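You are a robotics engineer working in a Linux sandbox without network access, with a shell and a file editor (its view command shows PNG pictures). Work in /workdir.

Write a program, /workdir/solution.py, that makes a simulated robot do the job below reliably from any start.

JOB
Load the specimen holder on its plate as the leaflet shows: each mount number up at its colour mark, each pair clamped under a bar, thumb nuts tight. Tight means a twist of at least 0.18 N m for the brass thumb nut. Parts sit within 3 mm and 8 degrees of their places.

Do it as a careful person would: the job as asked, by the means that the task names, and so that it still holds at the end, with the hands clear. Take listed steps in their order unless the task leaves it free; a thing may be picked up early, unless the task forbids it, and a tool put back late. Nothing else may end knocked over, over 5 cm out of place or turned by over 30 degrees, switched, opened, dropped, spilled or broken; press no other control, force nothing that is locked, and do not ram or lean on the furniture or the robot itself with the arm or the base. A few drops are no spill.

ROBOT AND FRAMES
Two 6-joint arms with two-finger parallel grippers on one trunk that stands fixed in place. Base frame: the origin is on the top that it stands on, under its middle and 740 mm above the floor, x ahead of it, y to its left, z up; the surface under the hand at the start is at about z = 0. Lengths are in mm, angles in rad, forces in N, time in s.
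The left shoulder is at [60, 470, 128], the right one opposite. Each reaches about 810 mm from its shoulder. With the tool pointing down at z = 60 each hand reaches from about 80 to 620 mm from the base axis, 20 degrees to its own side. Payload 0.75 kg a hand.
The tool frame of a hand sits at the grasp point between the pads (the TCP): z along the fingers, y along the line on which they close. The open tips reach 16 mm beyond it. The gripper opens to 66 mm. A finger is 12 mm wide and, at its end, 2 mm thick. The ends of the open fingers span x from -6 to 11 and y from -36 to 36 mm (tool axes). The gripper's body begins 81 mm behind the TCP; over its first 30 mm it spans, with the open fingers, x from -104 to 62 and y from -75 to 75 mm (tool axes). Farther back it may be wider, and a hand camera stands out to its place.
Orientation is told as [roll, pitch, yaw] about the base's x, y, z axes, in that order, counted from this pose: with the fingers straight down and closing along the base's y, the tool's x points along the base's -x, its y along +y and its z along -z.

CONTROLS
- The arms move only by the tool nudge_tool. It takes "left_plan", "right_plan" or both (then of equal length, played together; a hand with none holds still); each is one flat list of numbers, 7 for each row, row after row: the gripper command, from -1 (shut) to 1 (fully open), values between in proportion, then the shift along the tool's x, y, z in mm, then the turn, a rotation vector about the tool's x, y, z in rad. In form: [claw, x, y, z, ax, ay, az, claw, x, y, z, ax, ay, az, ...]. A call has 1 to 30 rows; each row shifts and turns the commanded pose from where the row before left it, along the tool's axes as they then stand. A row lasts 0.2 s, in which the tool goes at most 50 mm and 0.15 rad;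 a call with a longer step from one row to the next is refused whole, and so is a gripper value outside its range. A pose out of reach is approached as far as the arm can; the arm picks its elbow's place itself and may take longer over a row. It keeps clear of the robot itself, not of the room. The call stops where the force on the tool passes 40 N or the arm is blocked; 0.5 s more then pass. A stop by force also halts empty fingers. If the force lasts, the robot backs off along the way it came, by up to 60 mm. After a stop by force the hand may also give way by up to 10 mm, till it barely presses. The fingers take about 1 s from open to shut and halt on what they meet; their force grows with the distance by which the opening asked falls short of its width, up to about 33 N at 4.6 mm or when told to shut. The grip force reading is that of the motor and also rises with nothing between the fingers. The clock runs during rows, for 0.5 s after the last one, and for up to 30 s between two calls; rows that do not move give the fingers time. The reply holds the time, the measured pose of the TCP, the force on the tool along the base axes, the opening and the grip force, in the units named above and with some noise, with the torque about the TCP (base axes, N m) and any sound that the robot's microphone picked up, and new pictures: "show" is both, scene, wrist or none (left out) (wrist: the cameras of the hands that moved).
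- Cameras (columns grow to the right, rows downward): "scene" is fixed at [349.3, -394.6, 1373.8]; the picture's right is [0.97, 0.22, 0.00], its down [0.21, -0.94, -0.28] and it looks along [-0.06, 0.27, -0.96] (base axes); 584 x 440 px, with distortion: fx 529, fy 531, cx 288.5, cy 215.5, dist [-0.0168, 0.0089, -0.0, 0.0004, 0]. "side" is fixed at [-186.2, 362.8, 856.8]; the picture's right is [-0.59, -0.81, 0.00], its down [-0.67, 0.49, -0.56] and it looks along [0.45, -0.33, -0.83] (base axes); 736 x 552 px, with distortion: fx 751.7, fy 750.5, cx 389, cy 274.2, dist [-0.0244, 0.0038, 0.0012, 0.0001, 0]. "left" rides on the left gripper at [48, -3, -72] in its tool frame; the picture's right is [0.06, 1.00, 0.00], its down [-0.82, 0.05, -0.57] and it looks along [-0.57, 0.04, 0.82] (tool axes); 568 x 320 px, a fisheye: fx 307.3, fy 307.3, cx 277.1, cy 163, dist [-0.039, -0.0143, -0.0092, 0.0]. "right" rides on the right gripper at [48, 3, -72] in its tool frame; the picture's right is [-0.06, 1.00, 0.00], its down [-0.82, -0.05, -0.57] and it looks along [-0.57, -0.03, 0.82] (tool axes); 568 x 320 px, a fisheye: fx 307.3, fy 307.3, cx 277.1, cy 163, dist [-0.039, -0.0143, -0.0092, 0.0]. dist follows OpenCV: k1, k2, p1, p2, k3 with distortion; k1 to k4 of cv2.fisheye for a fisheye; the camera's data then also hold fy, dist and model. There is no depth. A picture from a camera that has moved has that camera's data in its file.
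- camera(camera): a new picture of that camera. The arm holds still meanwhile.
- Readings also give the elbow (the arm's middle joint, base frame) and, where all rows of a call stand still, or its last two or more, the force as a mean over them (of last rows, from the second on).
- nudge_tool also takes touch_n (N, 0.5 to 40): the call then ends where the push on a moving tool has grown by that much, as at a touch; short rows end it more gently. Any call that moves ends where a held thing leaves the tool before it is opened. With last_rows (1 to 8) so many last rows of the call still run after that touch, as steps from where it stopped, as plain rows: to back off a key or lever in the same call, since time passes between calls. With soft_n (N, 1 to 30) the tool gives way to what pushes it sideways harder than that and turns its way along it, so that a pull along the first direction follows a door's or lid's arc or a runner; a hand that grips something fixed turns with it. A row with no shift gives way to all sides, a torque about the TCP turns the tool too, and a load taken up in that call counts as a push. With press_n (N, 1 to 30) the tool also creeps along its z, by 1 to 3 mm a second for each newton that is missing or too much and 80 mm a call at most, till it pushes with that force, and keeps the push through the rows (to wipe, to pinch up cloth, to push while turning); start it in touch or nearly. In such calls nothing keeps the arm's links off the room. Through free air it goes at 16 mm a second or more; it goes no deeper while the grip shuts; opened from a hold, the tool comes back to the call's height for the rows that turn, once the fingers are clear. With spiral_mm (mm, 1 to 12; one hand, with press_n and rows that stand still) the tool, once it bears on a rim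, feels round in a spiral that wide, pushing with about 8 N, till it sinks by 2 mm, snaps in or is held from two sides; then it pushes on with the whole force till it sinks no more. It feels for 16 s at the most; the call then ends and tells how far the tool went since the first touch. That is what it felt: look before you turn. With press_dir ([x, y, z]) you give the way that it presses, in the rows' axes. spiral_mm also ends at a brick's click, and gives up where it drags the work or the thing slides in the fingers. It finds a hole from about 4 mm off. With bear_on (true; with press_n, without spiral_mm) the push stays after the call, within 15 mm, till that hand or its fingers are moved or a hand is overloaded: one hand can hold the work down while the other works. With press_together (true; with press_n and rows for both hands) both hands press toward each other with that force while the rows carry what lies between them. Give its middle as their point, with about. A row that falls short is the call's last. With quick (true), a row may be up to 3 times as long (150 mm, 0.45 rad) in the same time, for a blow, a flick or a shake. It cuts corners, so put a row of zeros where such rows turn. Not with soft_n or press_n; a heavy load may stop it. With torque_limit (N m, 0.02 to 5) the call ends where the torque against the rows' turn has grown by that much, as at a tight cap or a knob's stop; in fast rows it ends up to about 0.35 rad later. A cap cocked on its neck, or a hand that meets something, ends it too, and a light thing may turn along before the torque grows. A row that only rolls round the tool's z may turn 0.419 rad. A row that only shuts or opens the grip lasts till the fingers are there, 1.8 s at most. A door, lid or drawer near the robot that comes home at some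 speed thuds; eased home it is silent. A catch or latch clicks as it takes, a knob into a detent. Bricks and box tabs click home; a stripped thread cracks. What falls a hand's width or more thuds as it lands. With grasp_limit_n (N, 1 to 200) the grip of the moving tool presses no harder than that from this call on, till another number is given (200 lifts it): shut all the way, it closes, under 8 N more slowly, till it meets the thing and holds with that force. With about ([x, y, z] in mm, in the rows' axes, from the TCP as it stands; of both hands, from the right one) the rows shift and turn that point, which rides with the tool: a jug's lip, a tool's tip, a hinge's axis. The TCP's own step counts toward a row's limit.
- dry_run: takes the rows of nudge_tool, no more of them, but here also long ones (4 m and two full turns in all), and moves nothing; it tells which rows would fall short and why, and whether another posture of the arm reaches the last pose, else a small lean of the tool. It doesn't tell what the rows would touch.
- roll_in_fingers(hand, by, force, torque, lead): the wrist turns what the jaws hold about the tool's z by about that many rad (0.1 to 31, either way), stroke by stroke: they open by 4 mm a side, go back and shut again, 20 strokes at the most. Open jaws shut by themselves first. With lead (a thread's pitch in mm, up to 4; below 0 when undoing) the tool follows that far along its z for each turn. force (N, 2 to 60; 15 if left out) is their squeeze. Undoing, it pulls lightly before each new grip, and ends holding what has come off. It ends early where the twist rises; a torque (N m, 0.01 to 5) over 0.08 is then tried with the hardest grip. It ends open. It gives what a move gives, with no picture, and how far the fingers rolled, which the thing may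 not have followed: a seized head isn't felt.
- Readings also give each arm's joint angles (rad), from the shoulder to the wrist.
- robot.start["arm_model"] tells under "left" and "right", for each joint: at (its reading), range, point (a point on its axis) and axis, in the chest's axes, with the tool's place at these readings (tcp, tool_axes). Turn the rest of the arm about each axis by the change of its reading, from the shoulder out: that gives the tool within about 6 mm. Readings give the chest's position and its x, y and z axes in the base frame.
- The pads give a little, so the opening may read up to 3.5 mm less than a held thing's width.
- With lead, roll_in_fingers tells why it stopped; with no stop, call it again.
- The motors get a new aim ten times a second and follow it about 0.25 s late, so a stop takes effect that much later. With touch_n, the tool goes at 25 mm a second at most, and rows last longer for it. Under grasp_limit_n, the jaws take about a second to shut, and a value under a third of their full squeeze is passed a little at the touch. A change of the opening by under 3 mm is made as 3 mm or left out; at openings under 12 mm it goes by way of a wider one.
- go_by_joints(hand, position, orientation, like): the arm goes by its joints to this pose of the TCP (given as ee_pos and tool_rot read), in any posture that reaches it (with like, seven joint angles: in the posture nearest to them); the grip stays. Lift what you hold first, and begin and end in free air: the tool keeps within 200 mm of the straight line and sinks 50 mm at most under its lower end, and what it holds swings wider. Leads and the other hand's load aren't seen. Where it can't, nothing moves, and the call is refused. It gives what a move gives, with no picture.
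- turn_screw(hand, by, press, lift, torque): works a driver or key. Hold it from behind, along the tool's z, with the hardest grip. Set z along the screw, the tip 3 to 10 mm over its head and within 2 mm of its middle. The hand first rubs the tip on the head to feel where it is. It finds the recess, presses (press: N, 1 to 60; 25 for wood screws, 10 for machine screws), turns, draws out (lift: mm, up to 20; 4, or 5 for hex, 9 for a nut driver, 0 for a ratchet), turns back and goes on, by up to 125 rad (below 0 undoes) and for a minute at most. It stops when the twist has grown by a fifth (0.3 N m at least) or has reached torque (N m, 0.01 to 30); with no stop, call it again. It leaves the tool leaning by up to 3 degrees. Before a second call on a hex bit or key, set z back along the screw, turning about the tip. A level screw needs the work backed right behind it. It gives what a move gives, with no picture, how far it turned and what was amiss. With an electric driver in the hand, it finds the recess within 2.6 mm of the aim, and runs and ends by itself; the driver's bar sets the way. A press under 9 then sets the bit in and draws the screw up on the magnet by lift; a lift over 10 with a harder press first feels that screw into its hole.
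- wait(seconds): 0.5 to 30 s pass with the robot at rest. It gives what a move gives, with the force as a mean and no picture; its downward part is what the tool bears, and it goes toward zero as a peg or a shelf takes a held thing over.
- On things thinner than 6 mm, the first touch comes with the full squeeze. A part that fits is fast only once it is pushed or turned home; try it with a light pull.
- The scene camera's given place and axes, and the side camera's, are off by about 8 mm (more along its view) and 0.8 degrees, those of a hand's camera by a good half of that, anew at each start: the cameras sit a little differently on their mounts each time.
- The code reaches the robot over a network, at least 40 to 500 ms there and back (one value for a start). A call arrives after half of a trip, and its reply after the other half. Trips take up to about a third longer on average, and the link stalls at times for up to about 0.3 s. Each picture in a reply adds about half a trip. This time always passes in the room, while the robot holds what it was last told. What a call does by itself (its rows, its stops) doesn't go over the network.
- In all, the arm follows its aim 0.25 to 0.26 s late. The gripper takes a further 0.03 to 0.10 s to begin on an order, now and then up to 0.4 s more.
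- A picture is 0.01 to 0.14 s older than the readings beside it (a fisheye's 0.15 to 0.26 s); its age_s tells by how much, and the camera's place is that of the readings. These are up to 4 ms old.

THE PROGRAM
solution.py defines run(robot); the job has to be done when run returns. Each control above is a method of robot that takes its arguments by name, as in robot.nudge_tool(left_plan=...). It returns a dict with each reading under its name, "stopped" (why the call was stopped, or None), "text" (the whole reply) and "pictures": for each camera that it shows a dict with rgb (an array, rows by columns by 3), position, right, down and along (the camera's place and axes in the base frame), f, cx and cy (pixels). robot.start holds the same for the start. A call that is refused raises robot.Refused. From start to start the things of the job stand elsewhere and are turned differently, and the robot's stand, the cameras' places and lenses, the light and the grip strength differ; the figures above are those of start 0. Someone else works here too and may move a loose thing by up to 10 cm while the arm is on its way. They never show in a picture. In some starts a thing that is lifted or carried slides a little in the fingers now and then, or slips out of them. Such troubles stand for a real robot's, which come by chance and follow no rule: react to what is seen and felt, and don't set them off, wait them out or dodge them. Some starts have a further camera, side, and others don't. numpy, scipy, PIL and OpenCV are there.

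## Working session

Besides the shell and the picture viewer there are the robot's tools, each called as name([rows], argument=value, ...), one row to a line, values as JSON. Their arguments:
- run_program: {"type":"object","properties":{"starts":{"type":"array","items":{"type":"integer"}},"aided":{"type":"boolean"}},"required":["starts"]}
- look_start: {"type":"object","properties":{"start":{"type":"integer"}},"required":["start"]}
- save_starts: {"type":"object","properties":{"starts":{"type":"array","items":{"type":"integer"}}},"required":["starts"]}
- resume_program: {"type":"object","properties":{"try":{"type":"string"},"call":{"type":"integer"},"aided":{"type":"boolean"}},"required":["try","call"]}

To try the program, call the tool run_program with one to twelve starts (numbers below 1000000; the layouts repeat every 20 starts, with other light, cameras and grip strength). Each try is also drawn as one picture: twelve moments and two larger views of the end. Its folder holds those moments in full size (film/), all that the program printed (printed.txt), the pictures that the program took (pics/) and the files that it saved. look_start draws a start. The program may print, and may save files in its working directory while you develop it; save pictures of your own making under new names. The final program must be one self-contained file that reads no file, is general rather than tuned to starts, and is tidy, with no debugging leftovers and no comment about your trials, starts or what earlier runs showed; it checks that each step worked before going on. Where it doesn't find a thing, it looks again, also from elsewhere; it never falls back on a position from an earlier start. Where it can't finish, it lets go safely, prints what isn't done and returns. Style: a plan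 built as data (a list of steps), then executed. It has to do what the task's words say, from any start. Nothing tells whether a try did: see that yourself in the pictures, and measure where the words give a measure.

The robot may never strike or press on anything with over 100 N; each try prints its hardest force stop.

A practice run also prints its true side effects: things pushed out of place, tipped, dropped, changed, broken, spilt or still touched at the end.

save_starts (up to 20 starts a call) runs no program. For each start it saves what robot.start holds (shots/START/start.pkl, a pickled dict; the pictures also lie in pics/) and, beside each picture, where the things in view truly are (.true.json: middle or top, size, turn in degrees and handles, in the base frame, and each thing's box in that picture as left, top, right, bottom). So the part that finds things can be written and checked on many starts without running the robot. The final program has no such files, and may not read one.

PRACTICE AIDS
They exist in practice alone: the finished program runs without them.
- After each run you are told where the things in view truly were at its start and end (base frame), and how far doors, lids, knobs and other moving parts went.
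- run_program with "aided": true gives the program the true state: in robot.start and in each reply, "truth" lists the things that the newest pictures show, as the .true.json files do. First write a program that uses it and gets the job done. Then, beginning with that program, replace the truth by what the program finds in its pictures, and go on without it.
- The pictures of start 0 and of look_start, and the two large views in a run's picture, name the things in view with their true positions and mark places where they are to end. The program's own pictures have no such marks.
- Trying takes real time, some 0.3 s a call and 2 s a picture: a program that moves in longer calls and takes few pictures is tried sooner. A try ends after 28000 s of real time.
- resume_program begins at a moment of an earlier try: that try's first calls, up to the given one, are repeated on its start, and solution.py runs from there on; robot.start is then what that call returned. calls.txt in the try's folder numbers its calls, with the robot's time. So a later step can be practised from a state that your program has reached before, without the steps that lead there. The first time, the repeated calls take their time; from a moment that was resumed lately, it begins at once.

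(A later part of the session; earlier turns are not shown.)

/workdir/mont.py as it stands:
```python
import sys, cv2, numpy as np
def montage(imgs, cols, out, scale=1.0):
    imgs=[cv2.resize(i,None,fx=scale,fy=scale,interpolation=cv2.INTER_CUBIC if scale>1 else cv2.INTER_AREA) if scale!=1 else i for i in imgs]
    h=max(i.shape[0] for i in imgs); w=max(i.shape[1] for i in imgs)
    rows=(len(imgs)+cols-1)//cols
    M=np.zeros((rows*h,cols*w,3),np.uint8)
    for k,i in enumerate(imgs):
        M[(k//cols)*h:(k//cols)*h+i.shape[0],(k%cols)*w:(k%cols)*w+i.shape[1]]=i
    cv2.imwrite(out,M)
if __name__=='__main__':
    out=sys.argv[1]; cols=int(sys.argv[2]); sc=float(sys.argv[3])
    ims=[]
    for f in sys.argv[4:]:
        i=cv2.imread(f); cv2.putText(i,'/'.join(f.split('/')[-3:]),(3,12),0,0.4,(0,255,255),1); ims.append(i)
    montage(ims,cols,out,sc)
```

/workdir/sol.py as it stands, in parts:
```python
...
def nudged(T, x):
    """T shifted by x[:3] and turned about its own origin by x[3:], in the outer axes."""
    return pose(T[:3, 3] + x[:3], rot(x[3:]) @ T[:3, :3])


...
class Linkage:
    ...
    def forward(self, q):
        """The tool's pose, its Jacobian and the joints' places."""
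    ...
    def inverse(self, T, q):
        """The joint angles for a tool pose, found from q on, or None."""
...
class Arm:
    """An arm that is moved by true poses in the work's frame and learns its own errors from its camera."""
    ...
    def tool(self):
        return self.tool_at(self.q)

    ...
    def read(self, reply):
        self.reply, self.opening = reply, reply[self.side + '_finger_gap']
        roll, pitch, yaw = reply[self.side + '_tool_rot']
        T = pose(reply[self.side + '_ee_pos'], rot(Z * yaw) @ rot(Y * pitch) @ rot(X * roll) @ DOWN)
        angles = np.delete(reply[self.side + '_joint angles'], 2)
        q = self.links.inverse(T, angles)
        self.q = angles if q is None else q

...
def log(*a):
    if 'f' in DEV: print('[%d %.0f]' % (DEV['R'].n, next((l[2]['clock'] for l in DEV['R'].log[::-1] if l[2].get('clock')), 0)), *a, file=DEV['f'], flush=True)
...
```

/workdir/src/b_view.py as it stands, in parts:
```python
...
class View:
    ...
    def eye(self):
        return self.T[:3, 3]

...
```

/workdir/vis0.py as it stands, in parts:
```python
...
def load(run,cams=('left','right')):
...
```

```bash
cd /workdir && sed -n '/STEP nut tight on the red/,$p' runs/009_start1/out.txt | grep -vE "look |found|^(left|chest|right_j|right_el|right_tool|right j|right_ee)" | cut -c1-420 | tail -n +12
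```

```text
[373 636]    held [0.92, 0.92] [ 0.3   0.06 -0.4 ] [-0.06  2.61  0.  ] at [ 2.46  0.06 14.88]
[373 636]    host 141 0.99 [ 0.34 -1.26  0.78] [-0.09  0.03  0.14]
[379 642]    held [0.9, 0.9] [-0.01  0.01  0.02] [ 0.09  0.05 -0.01] at [ 2.45  0.07 14.91]
[379 642]    host 130 0.98 [ 0.35 -1.14  0.56] [0.01 0.13 0.14]
[379 642]    trim [0.43 0.05] -0.13557784825286212
[380 644]    trim [ 0.55 -0.19] -0.04652031912976679
[381 645]    trim [-0.37 -0.52] -0.08360385123464095
[382 646]    trim [ 0.93 -0.24] 0.09244110715224822
[383 647]    trim [-0.46  0.06] 0.1192561037686154
[384 649]    lowered [ 1.3  -1.52  7.24] [-2.5, 3.8, 6.6]
[385 650]    pushed 2 [ 1.59 -1.75  7.29] [-0.57 -0.29  0.19] [0.4, -2.2, 7.3]
[386 679]    roll [-3.08 -1.72  9.26] clock: 678.8
right_ft_force: [0.3, -0.9, 0.3]
right_mean force: [-0.08, 0.23, -0.2]
right_torque: [-0.01, 0.0, -0.02]
right_finger_gap: 38.3
right_grasp_force: 0.1
fingers rolled: 2.618
strokes: 2
stopped: the grip shut on nothing
[389 683]  placed nut tight on the red pair 19 0.27 [-0.06  1.52  0.2 ] [ 0.25 -0.49 -0.01] ('true', array([-121.,    1.,   20.]), 156.0, 0)
[389 683] STEP nut tight on the green pair
[389 683] choose right [ 105.9  -335.72   19.47] 0 [-111.  -140.    19.5]
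[392 692]  pick nut brass [ 106.8  -336.21   19.49] 0.89 change [ 0.9  -0.49  0.02] [-0.    0.    0.44] ('true', array([ 106., -336.,   20.]), 126.0, 0)
[394 695]    at [ 0.44  0.37 -0.74]
[395 697]    gripped 24.5 33.1
[397 701]    held [0.82, 0.85] [ 0.61 -0.2  -0.94] [-0.53  2.58  0.04] at [ 1.6  -0.21 13.01]
[399 705]  set down [-0.23 -0.32 -2.24]
[402 709] choose left [-110.6  -139.24   19.55] 0 None
[405 719]  pick nut brass [-111.26 -139.75   19.42] 0.79 change [-0.66 -0.51 -0.13] [ 0.   -0.   -1.63] ('true', array([-111., -140.,   20.]), 169.0, 0)
[407 723]    at [-0.4   0.08 -0.77]
[408 724]    gripped 24.7 32.6
[410 731]    held [0.94, 0.94] [ 0.81 -0.14 -0.82] [-0.67 -1.22 -0.02] at [ 1.98 -0.15 11.72]
[410 731]    host 143 0.97 [ 0.55 -1.04  0.53] [ 0.06 -0.18  0.13]
[416 737]    held [0.92, 0.92] [-0.05  0.12  0.14] [-0.5  -0.17 -0.02] at [ 1.94 -0.03 11.86]
[416 737]    host 139 0.96 [ 0.61 -1.08  0.56] [ 0.08 -0.12  0.13]
[416 737]    trim [ 0.84 -0.02] 0.17116713345152895
[417 738]    trim [ 0.61 -0.2 ] 0.13639148620096642
[418 739]    trim [ 0.31 -0.28] 0.12540305572056776
[419 740]    trim [-0.22  0.24] 0.2338205490413525
[420 742]    lowered [0.7  0.43 6.85] [-4.3, 5.9, 2.8]
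[421 744]    pushed 2 [0.81 0.23 6.7 ] [-0.16 -0.43 -0.03] [2.7, -2.6, 5.1]
[422 806]    roll [1.06 0.85 6.73] clock: 805.5
right_ft_force: [-0.1, 0.0, 0.8]
right_mean force: [0.01, -0.02, -0.11]
right_torque: [-0.02, 0.02, -0.03]
right_finger_gap: 38.5
right_grasp_force: 0.1
fingers rolled: 16.406
strokes: 6
[423 868]    roll [-0.95  0.6   9.28] clock: 868.5
right_ft_force: [0.1, -0.5, -0.2]
right_mean force: [-0.04, -0.05, -0.1]
right_torque: [-0.01, -0.01, 0.02]
right_finger_gap: 38.5
right_grasp_force: 0.1
fingers rolled: 9.599
strokes: 4
[424 931]    roll [1.64 0.1  5.18] clock: 930.8
right_ft_force: [0.7, -0.6, 0.5]
right_mean force: [-0.26, 0.04, -0.17]
right_torque: [-0.01, 0.02, 0.04]
right_finger_gap: 38.5
right_grasp_force: 0.0
fingers rolled: 9.093
strokes: 6
[425 977]    roll [11.33 17.62 -5.27] clock: 977.3
right_ft_force: [0.1, -0.2, 0.3]
right_mean force: [0.04, 0.05, 0.01]
right_torque: [-0.02, 0.02, -0.01]
right_finger_gap: 38.5
right_grasp_force: 0.0
fingers rolled: 4.468
strokes: 3
stopped: the grip shut on nothing
[428 981]  placed nut tight on the green pair 66 0.86 [ 0.36 -2.03 -1.5 ] [0.69 0.1  0.08] ('true', array([ 21., -36.,  66.]), -117.0, 0)
[428 981] STEP nut tight on the black pair
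[428 981] choose right [  17.63 -348.96   19.45] 0 [-111.  -140.    19.5]
[431 992]  pick nut brass [  18.02 -350.12   19.61] 0.87 change [ 0.39 -1.16  0.16] [-0.   -0.   -0.04] ('true', array([  18., -350.,   20.]), -55.0, 0)
[433 996]    at [-0.54 -0.25 -0.36]
[434 998]    gripped 24.7 32.9
[436 1002]    held [0.89, 0.89] [ 0.02 -0.23 -0.55] [-0.77  1.66  0.03] at [ 1.73 -0.23 12.02]
[438 1005]  set down [-0.02  0.24 -0.86]
[441 1010] choose left [-111.21 -139.95   19.57] 0 None
[444 1020]  pick nut brass [-111.63 -140.38   19.42] 0.79 change [-0.42 -0.44 -0.14] [ 0.   -0.    0.57] ('true', array([-111., -141.,   20.]), -25.0, 0)
[447 1025]    at [-0.23 -0.11 -0.13]
[448 1026]    gripped 24.5 33.7
[450 1031]    held [0.88, 0.89] [ 0.41 -0.09 -0.2 ] [-0.4   1.75  0.02] at [ 1.82 -0.09 13.54]
[450 1031]    host 143 0.95 [ 1.39 -2.53  0.79] [ 0.07 -0.04  0.15]
[454 1035]    held [0.9, 0.9] [ 0.16  0.06 -0.23] [-0.16  0.1   0.01] at [ 1.98 -0.03 13.32]
[454 1035]    host 127 0.94 [ 1.51 -2.43  0.46] [0.18 0.06 0.17]
[454 1035]    trim [ 0.68 -0.93] 0.013269583244676105
[455 1036]    trim [ 0.37 -0.81] 0.0874867630736934
[456 1038]    trim [ 0.25 -0.67] 0.1514032893393897
[457 1039]    trim [-0.3  -0.09] 0.04356641660065006
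[458 1040]    lowered [ 0.4  -0.02  6.75] [-4.8, 6.5, 7.8]
[459 1042]    pushed 2 [ 0.83 -0.58  6.62] [-0.12 -0.15 -0.09] [-3.0, 4.0, 16.4]
[460 1103]    roll [ 1.93  1.25 -2.35] clock: 1103.1
right_ft_force: [-0.9, 0.1, 0.5]
right_mean force: [0.02, 0.27, -0.09]
right_torque: [-0.02, -0.01, -0.02]
right_finger_gap: 37.6
right_grasp_force: 0.1
fingers rolled: 15.359
strokes: 6
[461 1150]    roll [-0.49  2.66 -8.78] clock: 1150.5
right_ft_force: [0.4, -0.3, 0.6]
right_mean force: [-0.07, 0.34, 0.06]
right_torque: [0.05, 0.02, 0.01]
right_finger_gap: 37.6
right_grasp_force: 0.0
fingers rolled: 5.76
strokes: 5
stopped: the twist at the wrist rose to the torque asked for
[464 1154]  placed nut tight on the black pair 68 0.88 [-1.47  1.38  1.53] [ 0.66 -0.83 -0.2 ] ('true', array([20., 33., 69.]), 174.0, 0)
[467 1164] END cpu 46
```

View /workdir/runs/009_start1/film.png

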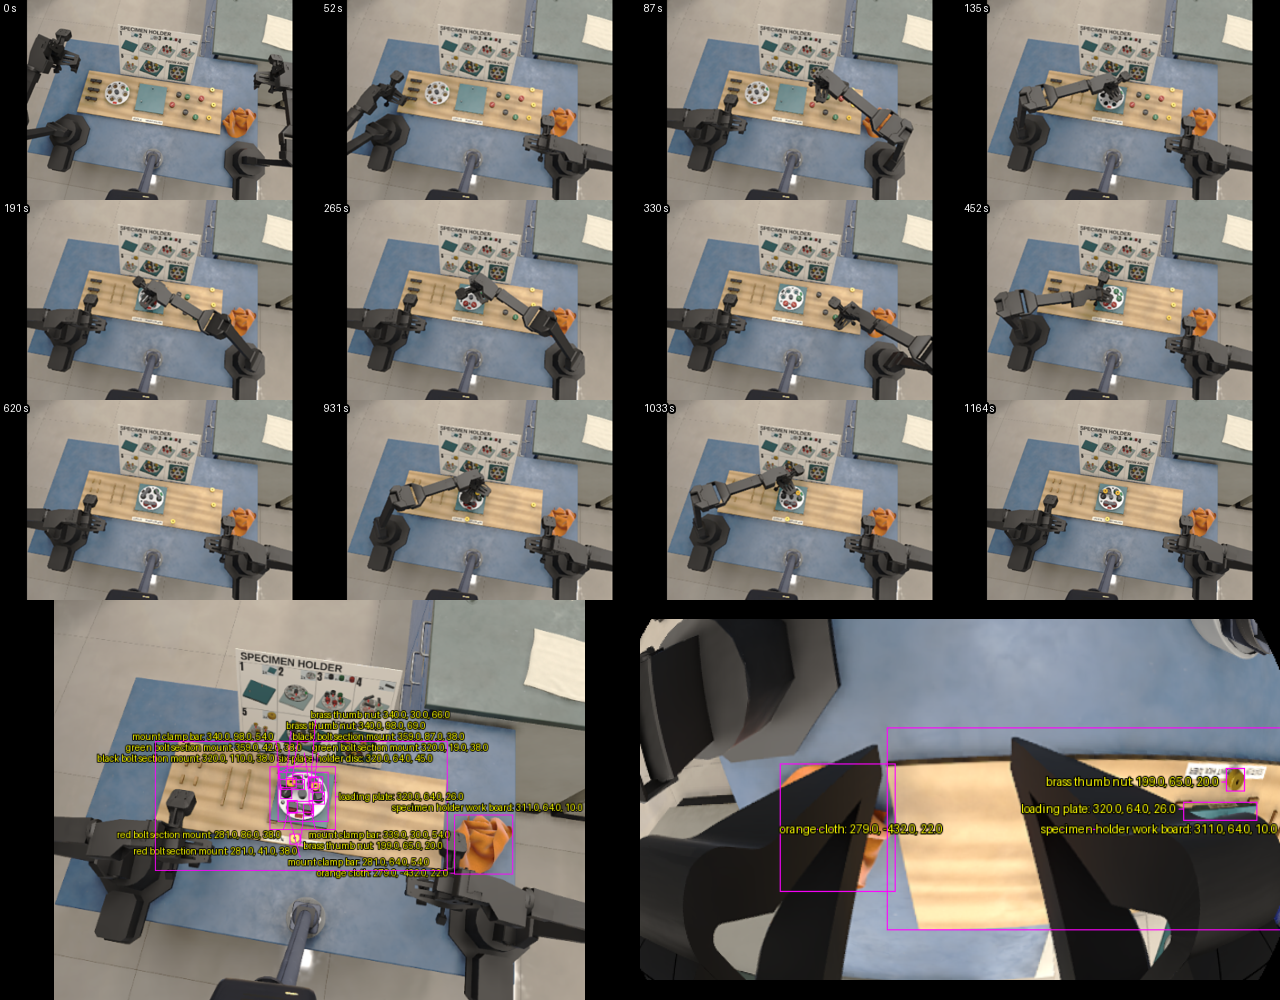

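```bash
cd /workdir && python -c "
import pickle;l=pickle.load(open('runs/009_start1/log.pkl','rb'))
for n,k,r in l[1:]:
    if n=='roll_in_fingers': print(r['n'],[ (k,r[k]) for k in r if k.startswith('left') and 'elbow' not in k or k in('stopped',) or not k.startswith(('right','left','chest','truth','pict','text'))]); t=r['text']
print(t)
"; tail -5 runs/009_start1/calls.txt; ls runs/009_start1 runs/009_start1/film
```

```text
386 [('stopped', 'the grip shut on nothing'), ('clock', 678.8), ('left_ee_pos', [277.0, 62.5, 93.6]), ('left_tool_rot', [-0.079, -0.037, -0.475]), ('left_ft_force', [0.3, -1.3, 1.0]), ('left_mean force', [0.8, -1.1, 0.95]), ('left_torque', [0.01, 0.07, 0.01]), ('left_finger_gap', 0.9), ('left_grasp_force', 0.1), ('left_joint angles', [1.061, 0.363, 0.0, 1.531, 0.049, 1.175, 0.567]), ('fingers rolled', 2.618), ('strokes', 2), ('n', 386)]
422 [('stopped', None), ('clock', 805.5), ('left_ee_pos', [337.2, 32.4, 88.5]), ('left_tool_rot', [0.082, -0.022, 2.778]), ('left_ft_force', [-1.2, 2.2, -0.7]), ('left_mean force', [-1.1, 1.7, -1.44]), ('left_torque', [-0.07, -0.08, -0.02]), ('left_finger_gap', 59.0), ('left_grasp_force', 0.1), ('left_joint angles', [0.976, 0.595, 0.0, 1.162, 0.08, 1.356, -2.546]), ('fingers rolled', 16.406), ('strokes', 6), ('n', 422)]
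423 [('stopped', None), ('clock', 868.5), ('left_ee_pos', [335.5, 32.7, 91.0]), ('left_tool_rot', [0.082, 0.007, 2.421]), ('left_ft_force', [0.9, -1.2, -1.4]), ('left_mean force', [1.01, -1.65, -0.49]), ('left_torque', [-0.06, -0.11, 0.02]), ('left_finger_gap', 65.9), ('left_grasp_force', 0.1), ('left_joint angles', [0.979, 0.588, 0.0, 1.164, 0.079, 1.361, -2.901]), ('fingers rolled', 9.599), ('strokes', 4), ('n', 423)]
424 [('stopped', None), ('clock', 930.8), ('left_ee_pos', [337.9, 31.7, 87.0]), ('left_tool_rot', [0.084, -0.023, 2.738]), ('left_ft_force', [-0.3, 0.1, -0.6]), ('left_mean force', [-0.56, 0.85, -0.39]), ('left_torque', [0.06, -0.04, 0.01]), ('left_finger_gap', 58.7), ('left_grasp_force', 0.0), ('left_joint angles', [0.974, 0.6, 0.0, 1.159, 0.084, 1.356, -2.587]), ('fingers rolled', 9.093), ('strokes', 6), ('n', 424)]
425 [('stopped', 'the grip shut on nothing'), ('clock', 977.3), ('left_ee_pos', [348.8, 46.2, 76.5]), ('left_tool_rot', [-0.049, -0.065, -1.941]), ('left_ft_force', [-0.1, 1.8, 1.4]), ('left_mean force', [-0.71, 1.72, 1.75]), ('left_torque', [0.0, 0.04, 0.01]), ('left_finger_gap', 0.0), ('left_grasp_force', 20.6), ('left_joint angles', [0.941, 0.611, 0.0, 1.176, 0.082, 1.363, -1.019]), ('fingers rolled', 4.468), ('strokes', 3), ('n', 425)]
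460 [('stopped', None), ('clock', 1103.1), ('left_ee_pos', [338.6, 98.5, 80.4]), ('left_tool_rot', [0.058, -0.019, 2.786]), ('left_ft_force', [-0.5, 1.2, -0.4]), ('left_mean force', [-1.28, 1.34, -1.99]), ('left_torque', [-0.09, -0.06, 0.0]), ('left_finger_gap', 58.7), ('left_grasp_force', 0.1), ('left_joint angles', [0.902, 0.424, 0.0, 1.478, 0.063, 1.227, -2.618]), ('fingers rolled', 15.359), ('strokes', 6), ('n', 460)]
461 [('stopped', 'the twist at the wrist rose to the torque asked for'), ('clock', 1150.5), ('left_ee_pos', [337.4, 97.7, 74.2]), ('left_tool_rot', [-0.009, -0.079, -1.998]), ('left_ft_force', [0.7, -1.3, -0.5]), ('left_mean force', [0.27, -0.21, -0.6]), ('left_torque', [-0.07, -0.06, 0.02]), ('left_finger_gap', 38.7), ('left_grasp_force', 0.1), ('left_joint angles', [0.899, 0.422, 0.0, 1.504, 0.079, 1.189, -1.129]), ('fingers rolled', 5.76), ('strokes', 5), ('n', 461)]
clock: 1150.5
left_ee_pos: [337.4, 97.7, 74.2]
left_tool_rot: [-0.009, -0.079, -1.998]
left_ft_force: [0.7, -1.3, -0.5]
left_mean force: [0.27, -0.21, -0.6]
left_torque: [-0.07, -0.06, 0.02]
left_finger_gap: 38.7
left_grasp_force: 0.1
left_joint angles: [0.899, 0.422, 0.0, 1.504, 0.079, 1.189, -1.129]
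left_elbow: [170.0, 330.9, 377.0]
right_ee_pos: [76.2, -269.1, 221.3]
right_tool_rot: [0.04, 0.007, 0.042]
right_ft_force: [0.4, -0.3, 0.6]
right_mean force: [-0.07, 0.34, 0.06]
right_torque: [0.05, 0.02, 0.01]
right_finger_gap: 37.6
right_grasp_force: 0.0
right_joint angles: [1.477, -0.552, 0.0, 2.101, 0.014, 1.552, 1.435]
right_elbow: [50.0, -576.0, 414.9]
chest position: [-0.0, -0.1, 128.0]
chest axes: [[1.0, 0.0, 0.0], [0.0, 1.0, 0.0], [0.0, 0.0, 1.0]]
fingers rolled: 5.76
strokes: 5
stopped: the twist at the wrist rose to the torque asked for
463 1153.9 s nudge_tool
464 1154.1 s camera
465 1161.0 s nudge_tool
466 1162.0 s nudge_tool
467 1163.5 s nudge_tool
runs/009_start1:
calls.txt
film
film.png
log.pkl
looks.pkl
out.txt
pics
printed.txt
solution.py

runs/009_start1/film:
00_0s.png
01_52s.png
02_87s.png
03_135s.png
04_191s.png
05_265s.png
06_330s.png
07_452s.png
08_620s.png
09_931s.png
10_1033s.png
11_1164s.png
```

```bash
cd /workdir && awk -F'[][ ]' '($2>=84 && $2<=158) || ($2>=232 && $2<=293)' runs/009_start1/out.txt | grep -vE "look |found|forget" | cut -c1-140 | awk '/trim/{printf "%s%s%s%s ", $4,$5,$6,(($7~/]/)?$7:""); t=1; next} {if(t)print ""; t=0; print}'
```

```text
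[84 181]  pick mount red [  43.38 -278.55   22.97] 0.93 change [ 0.64  0.3  -0.05] [-0.    0.   -0.04] ('true', array([  43., -279.,   23.])
[86 185]    at [ 0.27 -0.24  0.33]
[87 186]    gripped 28.4 33.5
[89 190]    held [0.89, 0.89] [-0.22 -0.16  0.36] [ 0.56  0.51 -0.02] at [ 1.03 -0.16 17.94]
[89 190]    host 281 0.94 [ 0.08 -0.31  0.42] [-0.02 -0.06  0.09]
[97 200]    held [0.84, 0.84] [-0.06 -0.13 -0.02] [-0.54  0.21  0.  ] at [ 0.97 -0.29 17.92]
[97 200]    host 253 0.91 [ 0.55 -0.32  0.46] [-0.02  0.04  0.08]
[1.330.79]-0.2083954055144567 [-0.77-0.07]-0.17854354251947946 [0.640.96]-0.16890937131168504 [0.540.48]-0.16536105102166224 [0.450.3] 
[102 206]    lowered [-1.96 -2.36  7.64] [-1.6, -5.7, 0.0]
[103 208]    pushed -1.5 [ 0.11 -0.03  3.67] [ 0.44 -0.31 -0.14] [1.1, 5.1, -0.7]
[106 212]    held [0.93, 0.93] [ 0.07 -0.04  0.15] [0.04 1.1  0.  ] at [ 1.04 -0.34 18.07]
[106 212]    host 289 0.92 [ 0.2  -0.55  0.58] [-0.03  0.1   0.16]
[110 216]    held [0.89, 0.89] [ 0.01 -0.02 -0.1 ] [0.02 0.07 0.01] at [ 1.05 -0.36 17.96]
[110 216]    host 252 0.92 [ 0.3  -0.51  0.59] [0.04 0.29 0.17]
[0.621.58]0.09974131134399085 [-0.91-1.55]0.07809035317291815 [0.840.78]0.10329297812702487 [0.020.39]0.08787281439823043 
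[114 222]    lowered [-0.3   0.11  8.52] [-0.8, -2.0, 0.2]
[115 223]    pushed -1.5 [ 0.35  0.51 -0.2 ] [ 0.01  0.06 -0.17] [-0.8, -2.5, 0.2]
[118 227]  placed red mount 2 into its pocket 45 0.91 [-0.25 -0.32  0.28] [0.42 0.5  1.32] ('true', array([-40., -23.,  38.]), 53.0, 0)
[118 227] STEP green mount 1 into its pocket
[118 227] choose right [  39.83 -200.11   22.92] 0 None
[120 231]  pick mount green [  40.47 -199.53   23.02] 0.88 change [0.64 0.58 0.1 ] [ 0.   -0.   -0.15] ('true', array([  40., -200.,   23.])
[122 234]    at [-0.23  0.29 -0.45]
[123 236]    gripped 28.4 33.0
[125 240]    held [0.91, 0.94] [-0.21 -0.38  0.81] [ 0.02  1.52 -0.02] at [ 1.02 -0.38 18.97]
[125 240]    host 225 0.94 [ 0.1  -0.48  0.62] [ 0.24 -0.11  0.22]
[130 246]    held [0.83, 0.83] [ 1.68  0.   -1.99] [-0.52  2.63  0.06] at [ 2.7  -0.37 16.97]
[130 246]    host 201 0.93 [-0.06 -0.71  0.88] [0.05 0.1  0.22]
[132 247]    held [0.7, 0.86] [-1.7  -0.21  1.76] [ 0.58 -3.39 -0.01] at [ 0.99 -0.58 18.73]
[132 247]    host 191 0.92 [-0.09 -0.79  0.61] [0.04 0.11 0.22]
[-2.172.05]-0.014337804842629472 [-0.48-0.02]-0.009783831728770225 [0.710.01]0.028335107411969974 [0.6-0.25] [-0.390.63]-0.010779505556792971 [-0.590.36]-0.011529568121742915 
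[138 255]    lowered [ 0.    0.14 10.74] [-0.6, -3.4, -0.6]
[139 257]    pushed -1.5 [-1.67  1.34  7.79] [ 0.58 -0.46  0.4 ] [-1.4, -4.1, 4.8]
[143 270]    held [0.94, 0.94] [0.14 0.24 0.07] [ 0.11  0.98 -0.  ] at [ 1.13 -0.34 18.8 ]
[143 270]    host 276 0.94 [ 0.45 -0.05  0.12] [-0.22  0.33  0.31]
[149 277]    held [0.86, 0.86] [-0.18  0.03  0.13] [ 0.04 -0.24 -0.03] at [ 0.95 -0.31 18.93]
[149 277]    host 248 0.93 [ 0.7  -0.13  0.76] [-0.4   0.33  0.26]
[1.411.8] [0.660.58]-0.24765032778963747 [-0.48-1.11]-0.24838917515932893 [-0.58-1.38]-0.24696869644898303 [0.490.11]-0.24898979916579664 
[154 283]    lowered [-0.72 -0.07  1.4 ] [-1.8, -5.1, -0.7]
[155 284]    pushed -1.5 [ 0.39  0.71 -2.34] [0.09 0.01 0.08] [2.9, 4.1, 4.3]
[158 288]  placed green mount 1 into its pocket 36 0.89 [1.58 0.72 0.75] [ 0.31  0.63 -1.17] ('true', array([  0., -44.,  38.]), 46.0, 0)
[158 288] STEP green mount 2 into its pocket
[158 288] choose right [ -69.05 -256.66   22.97] 0 None
[232 424]  pick mount black [ -49.77 -199.27   22.91] 0.94 change [0.35 0.28 0.03] [ 0.   -0.    0.25] ('true', array([ -49., -200.,   23.])
[234 428]    at [-0.86  0.55 -0.55]
[235 429]    gripped 28.3 32.9
[237 434]    held [0.94, 0.94] [-0.76  0.15  1.36] [ 0.13  0.61 -0.09] at [ 5.69  0.16 18.85]
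[237 434]    host 160 0.96 [-0.32 -0.14  0.81] [ 0.02 -0.09 -0.1 ]
[240 438]    held [0.86, 0.86] [-0.   -0.11  0.13] [ 0.15 -0.05 -0.1 ] at [ 5.68  0.05 18.98]
[240 438]    host 114 0.97 [-0.51 -0.2   0.58] [ 0.12  0.11 -0.19]
[-0.17-0.74]-0.185934843987878 [0.2-0.83] [-0.260.13]-0.3536292556227643 
[243 442]    lowered [ 0.97 -1.06  5.5 ] [-2.3, 3.8, 2.6]
[244 443]    pushed -1.5 [ 1.47 -1.48  5.32] [-0.14 -0.3   0.24] [-8.4, 10.7, 19.8]
[247 447]    held [0.87, 0.87] [0.02 0.1  0.  ] [-0.22  0.03  0.15] at [ 5.71  0.15 18.98]
[247 447]    host 160 0.94 [-0.12 -0.68  0.62] [-0.05 -0.1   0.23]
[250 450]    held [0.81, 0.81] [ 0.02 -0.17  0.  ] [ 0.23 -0.06 -0.16] at [ 5.73 -0.02 18.99]
[250 450]    host 115 0.96 [-0.1  -0.69  0.84] [0.12 0.08 0.08]
[1.1-0.95] [0.72-0.98] [0.64-0.79] [0.55-0.33] [-1.521.61]0.17623648981687845 [-0.510.09]0.15322543630252405 
[256 458]    lowered [0.42 0.01 3.69] [-0.3, -0.7, 1.1]
[257 459]    pushed -1.5 [ 0.77 -0.64 -1.56] [ 0.03 -0.07 -0.43] [-0.5, 1.0, 6.5]
[260 463]  placed black mount 2 into its pocket 38 0.79 [-0.47 -0.61 -0.31] [ 0.14  1.28 -0.02] ('true', array([ 0., 44., 38.]), -31.0, 0)
[260 463] STEP bar over the red pair
[260 463] choose left [-55.4  335.69  25.09] 0 None
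[262 469]  pick bar black [-54.35 335.13  24.92] 0.86 change [ 1.06 -0.56 -0.17] [-0.   -0.01 -0.15] ('true', array([-55., 335.,  25.]), -90
[266 474]    at [0.88 0.21 0.72]
[267 476]    gripped 15.7 33.1
[269 481]    held [0.85, 0.85] [ 0.77 -0.3  -0.88] [0.54 1.2  0.07] at [ 2.35 -0.29 11.2 ]
[269 481]    host 151 0.95 [ 0.11 -0.74  0.68] [0.09 0.17 0.23]
[272 483]    held [0.89, 0.89] [ 0.44 -0.01 -0.77] [ 0.27  0.68 -0.13] at [ 2.8  -0.31 10.43]
[272 483]    host 158 0.95 [-0.01 -0.9   0.74] [0.11 0.17 0.21]
[0.18-0.8] [0.22-0.61] [0.06-0.2] 
[275 488]    lowered [ 0.53 -0.18 16.4 ] [-3.5, 6.5, 10.7]
[276 489]    pushed 9 [ 0.59 -0.28 16.4 ] [-0.17 -0.16  0.13] [-2.7, 6.7, 12.7]
[279 493]    held [0.89, 0.89] [-0.06  0.06  0.2 ] [ 0.08  0.41 -0.01] at [ 2.74 -0.25 10.62]
[279 493]    host 160 0.96 [ 0.15 -1.13  0.74] [0.15 0.08 0.29]
[282 495]    held [0.9, 0.9] [ 0.15  0.   -0.18] [-0.08  0.14  0.05] at [ 2.89 -0.24 10.45]
[282 495]    host 159 0.96 [ 0.3  -0.92  0.69] [0.04 0.1  0.28]
[0.22-0.36] [0.610.04]0.11598795901518114 [-0.49-0.67]0.09751104255219033 [0.45-0.63] [-0.680.38]0.24336532871713476 [-0.47-0.22]0.2264859750185059 
[288 503]    lowered [ 0.46  0.4  15.8 ] [-0.4, 1.1, 0.5]
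[289 504]    pushed 9 [0.27 0.3  8.35] [0.15 0.35 0.13] [2.3, -3.3, -1.4]
[290 506]    pushed -1.5 [0.4  0.43 1.23] [-0.27  0.02  0.23] [-0.5, 0.8, 6.1]
[293 510]  placed bar over the red pair 70 0.81 [ 0.69 -1.2  -1.27] [0.56 1.74 0.04] ('true', array([-39.,  -1.,  54.]), -90.0, 0)
[293 510] STEP bar over the green pair
[293 510] choose left [ -0.4  335.61  25.05] 0 None
```

```bash
cd /workdir && cat > u17.py <<'E'
from u1 import *
import sys
def series(run,h):
    log=pickle.load(open('runs/'+run+'/log.pkl','rb'))
    class R: start=log[0][2]
    a=Arm(R,h); C=a.links.tool.copy(); out=[]; qc=a.q.copy()
    for n,k,r in log[1:]:
        if n not in('nudge_tool','camera'): break
        if h+'_plan' in k:
            P=np.reshape(k[h+'_plan'],(-1,7))
            for row in P: C=C@nudged(np.eye(4),row[1:])
            a.read(r); q2=a.links.inverse(C,a.q)
            if r['stopped']: break
            out.append((r['n'],len(P),q2,a.q.copy(),C.copy(),a.links.forward(a.q)[0],np.array(r[h+'_ft_force'])))
    return out
if __name__=='__main__':
    S=series(sys.argv[1],sys.argv[2]); np.set_printoptions(formatter={'float':lambda x:'%6.1f'%x})
    for p,s in zip(S,S[1:]):
        if int(sys.argv[3])<=s[0]<=int(sys.argv[4]):
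            print(s[0],'%2d'%s[1],'dcmd',np.clip((s[2]-p[2])*1e3,-999,999) if s[2] is not None and p[2] is not None else None,'dq',np.clip((s[3]-p[3])*1e3,-999,999),'c-q',(s[2]-s[3])*1e3 if s[2] is not None else None)
E
python u17.py 009_start1 left 237 292
```

```text
238  2 dcmd [  15.3   -1.2  -17.5  -27.2   18.3   16.4] dq [  13.3   -1.0   -5.5  -33.2   14.5   21.1] c-q [   1.0  -22.2   -9.9    7.5   -0.1   -2.5]
239  7 dcmd [  -4.2   73.3   67.4  -26.2 -107.0   44.0] dq [  -2.1   51.3   51.4  -23.9  -98.5   41.4] c-q [  -1.0   -0.2    6.1    5.2   -8.6    0.2]
241  2 dcmd [   1.8  -10.7   -7.9    5.5   -1.9   -2.3] dq [   0.1    0.3    0.1    1.0    0.2   -0.5] c-q [   0.7  -11.2   -1.9    9.6  -10.6   -1.7]
242  2 dcmd [   0.1   -0.2   -3.4   -2.2   -2.4    1.2] dq [   0.4   -0.4    0.7   -2.5   -5.4    5.7] c-q [   0.4  -11.0   -6.0    9.9   -7.6   -6.2]
243  5 dcmd [   0.6   39.2   -3.7    0.1    3.2    0.9] dq [  -0.3   25.4   -3.6   -1.0   -1.5    2.0] c-q [   1.3    2.8   -6.1   11.0   -2.9   -7.4]
244  4 dcmd [  -2.6    7.6   27.5  -12.2  -41.2   14.8] dq [   0.3   -5.2   11.6   -9.4  -18.8    9.7] c-q [  -1.6   15.6    9.8    8.1  -25.3   -2.3]
245  4 dcmd [   2.2  -55.6  -46.5   18.7   66.5  -27.4] dq [  -0.3  -16.5  -27.3   13.1   44.8  -14.4] c-q [   0.8  -23.5   -9.4   13.7   -3.5  -15.3]
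246  6 dcmd [  -3.7  -49.8  -35.0   28.9   78.7  -46.3] dq [  -0.7  -51.6  -33.8   32.6   75.4  -51.7] c-q [  -2.2  -21.8  -10.6   10.0   -0.2   -9.9]
248  6 dcmd [   5.8   71.1   67.1  -36.2 -105.6   60.9] dq [   0.7   49.8   47.8  -32.7  -94.5   49.7] c-q [   3.0   -0.4    8.7    6.6  -11.3    1.3]
249  2 dcmd [   0.3  -26.4    5.9    2.1   -2.5    4.6] dq [  -0.0   -4.0   10.9    2.0   -7.9    4.0] c-q [   3.2  -22.8    3.7    6.6   -5.8    1.9]
251  2 dcmd [  -2.8   11.8   -5.9   -6.0   -6.6   -4.8] dq [   0.3    0.3   -0.8   -3.1    0.7    0.3] c-q [   0.2  -11.3   -1.5    3.8  -13.1   -3.2]
252  2 dcmd [  -0.9   -0.1    0.3   -2.3   -3.2   -1.0] dq [  -0.2    0.1   -0.9    0.9    0.2   -2.9] c-q [  -0.5  -11.4   -0.4    0.6  -16.4   -1.3]
253  2 dcmd [   0.0   -0.0    3.5   -1.2   -2.3    0.6] dq [  -0.0   -0.2   -0.1    0.3   -1.9   -0.4] c-q [  -0.4  -11.2    3.2   -1.0  -16.8   -0.3]
254  2 dcmd [  -0.2   -0.0   -0.0   -1.5   -1.5   -0.3] dq [   0.5   -0.6    1.1  -10.9  -12.4    3.7] c-q [  -1.0  -10.6    2.1    8.4   -5.9   -4.3]
255  2 dcmd [  -0.8    7.1   -3.2    7.1   11.9    0.3] dq [  -0.4    0.2    0.0    4.6    7.5   -0.3] c-q [  -1.4   -3.6   -1.2   10.9   -1.5   -3.7]
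256  5 dcmd [   0.1   31.4   -0.3   -2.9   -3.9   -0.1] dq [  -0.7   26.0    0.5    0.8   -3.9   -2.0] c-q [  -0.7    1.8   -1.9    7.2   -1.6   -1.8]
257  3 dcmd [   2.2   12.3   19.4   -9.5  -29.6   20.1] dq [  -0.5    6.8   11.4   -7.8  -24.6   10.8] c-q [   2.0    7.2    6.1    5.5   -6.6    7.5]
258  2 dcmd [  -0.0    0.0   -0.0    0.0    0.0   -0.0] dq [  -0.1    5.8    0.3    0.1    1.1    8.0] c-q [   2.2    1.4    5.8    5.4   -7.7   -0.5]
259  7 dcmd [  20.2  -87.8  -22.5   25.1   87.5  -20.3] dq [  18.8  -64.5   -7.4   16.7   78.3   -9.9] c-q [   3.6  -21.9   -9.4   13.8    1.4  -10.9]
261 24 dcmd [-813.2 -521.4  620.3  368.6  136.3 -999.0] dq [-808.6 -535.7  602.8  380.4  136.3 -999.0] c-q [  -1.0   -7.6    8.1    2.0    1.4    0.9]
263  7 dcmd [  53.0  113.1   41.3  -20.8 -131.4   65.9] dq [  44.9   94.1   45.3  -14.9 -128.7   60.5] c-q [   7.1   11.4    4.1   -3.9   -1.3    6.3]
264  2 dcmd [   3.0    8.0    4.3   -1.5  -15.3    0.7] dq [   3.2   14.3    1.0   -0.9  -12.8    2.1] c-q [   6.9    5.0    7.4   -4.5   -3.8    4.9]
265  2 dcmd [   0.6  -28.4    1.3   -0.8   -0.6   -5.7] dq [   5.9  -13.8    1.2   -4.2   -1.3    3.2] c-q [   1.6   -9.5    7.6   -1.1   -3.2   -4.0]
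266  2 dcmd [  -6.5   26.8    0.4    5.4    3.5   -2.2] dq [  -2.7    6.6    3.0    3.2   -0.5   -8.2] c-q [  -2.2   10.7    4.9    1.1    0.8    1.9]
267  2 dcmd [  -0.0    0.0   -0.0    0.0    0.0   -0.0] dq [   0.1    1.2   -0.3   -0.4    1.1    5.3] c-q [  -2.3    9.5    5.2    1.5   -0.3   -3.4]
268 21 dcmd [ 746.7  642.0 -999.0    3.6  429.3  747.5] dq [ 740.9  653.7 -999.0   -4.1  430.4  746.2] c-q [   3.5   -2.3   -8.4    9.2   -1.3   -2.1]
270  2 dcmd [   1.1  -48.3   25.5   10.6  -39.3   -6.8] dq [   1.6  -19.3   10.0    8.6  -29.2   -7.1] c-q [   3.0  -31.2    7.1   11.2  -11.4   -1.7]
271  2 dcmd [  -1.7   27.9   12.1    1.1  -18.6    7.8] dq [  -0.3   -0.0   17.7    0.8  -25.7    8.1] c-q [   1.6   -3.3    1.6   11.5   -4.3   -2.0]
273  2 dcmd [   0.1  -12.5   -4.2   -1.0   -8.9   -1.1] dq [   1.4   -0.5    0.5   -0.4   -3.7    1.5] c-q [   0.2  -15.3   -3.1   11.0   -9.5   -4.6]
274  2 dcmd [  -0.6    7.1   -3.8    0.5   -1.7   -0.8] dq [  -0.5   -0.7   -0.2    1.5   -1.7   -1.1] c-q [   0.1   -7.6   -6.7   10.0   -9.5   -4.3]
275  5 dcmd [   1.3   39.5   -1.1   -0.6    4.8    1.0] dq [  -0.3   18.5   -3.8   -1.2    2.6    1.9] c-q [   1.7   13.4   -4.0   10.5   -7.3   -5.2]
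276  4 dcmd [  -0.3  -33.1   40.7    3.4  -52.5   -8.5] dq [  -0.4  -16.4   26.6    1.1  -34.6   -5.2] c-q [   1.8   -3.3   10.1   12.8  -25.2   -8.5]
277  6 dcmd [  -1.0  -33.2  -65.0   -3.4   89.3    5.3] dq [   0.1   -7.5  -45.6    1.5   63.6   -1.0] c-q [   0.7  -29.1   -9.2    7.9    0.5   -2.2]
278  4 dcmd [   0.2   -3.2   42.1   -4.7  -39.4   -5.9] dq [  -0.1   -2.8   27.1   -4.1  -32.1   -7.3] c-q [   1.1  -29.4    5.8    7.3   -6.8   -0.8]
280  2 dcmd [   2.6   -3.6   -0.8    6.6    2.5   11.6] dq [   0.2   -6.8    5.1    3.1   -2.7    7.0] c-q [   3.5  -26.2   -0.1   10.8   -1.6    3.8]
281  2 dcmd [  -2.1   30.3    8.8    0.5  -17.7    0.1] dq [   0.1    5.3    5.4    0.3  -14.4    9.3] c-q [   1.2   -1.2    3.3   11.0   -4.9   -5.4]
283  2 dcmd [  -0.8  -13.1   -5.7   -0.2   -4.0  -10.3] dq [  -0.2   -0.3    1.0    3.5   -3.2  -10.5] c-q [   0.5  -14.1   -3.4    7.4   -5.7   -5.2]
284  2 dcmd [  -1.0    0.0    0.1   -5.3    4.0    1.9] dq [  -0.4   -0.7    0.9   -5.6   -0.7   -0.3] c-q [  -0.1  -13.4   -4.2    7.7   -1.0   -2.9]
285  2 dcmd [  -0.1    7.0   -3.3    6.5    1.8   -0.1] dq [   1.1    0.8   -1.6    1.7    4.0    0.5] c-q [  -1.3   -7.1   -5.9   12.5   -3.2   -3.6]
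286  2 dcmd [  -0.8   -7.1    3.3   -2.7   -7.6   -1.3] dq [  -0.4   -0.8    0.4   -1.5   -7.2   -2.0] c-q [  -1.6  -13.4   -3.1   11.3   -3.6   -2.8]
287  2 dcmd [   1.1    6.7   -3.3    0.5    8.7    0.7] dq [  -0.1    1.0   -2.1   -0.2    5.6    0.1] c-q [  -0.4   -7.7   -4.3   12.0   -0.5   -2.2]
288  5 dcmd [   0.2   27.4    2.5    0.1   -2.3   -0.1] dq [  -1.0   19.1    0.2    2.1    0.8   -0.4] c-q [   0.8    0.6   -2.1   10.0   -3.6   -2.0]
289  4 dcmd [  -1.0  -31.5   38.0    8.1  -48.4    3.1] dq [  -3.1   -0.7   27.7    8.3  -40.4   -0.4] c-q [   2.9  -30.2    8.3    9.9  -11.7    1.5]
290  5 dcmd [   1.8   37.1   16.2   -3.7  -29.4   -0.0] dq [   0.3    2.5   21.5   -1.5  -33.2    2.2] c-q [   4.3    4.3    2.9    7.7   -7.8   -0.7]
291  2 dcmd [  -0.0   -0.0    0.0   -0.0    0.0    0.0] dq [   0.6    2.8    1.5   -2.9   -5.8    2.5] c-q [   3.8    1.5    1.5   10.6   -2.0   -3.2]
292  7 dcmd [  -7.0  -68.9  -56.6    1.5   91.1    1.2] dq [  -0.7  -40.0  -46.6    0.8   88.2   -0.7] c-q [  -2.5  -27.5   -8.6   11.3    1.0   -1.3]
```

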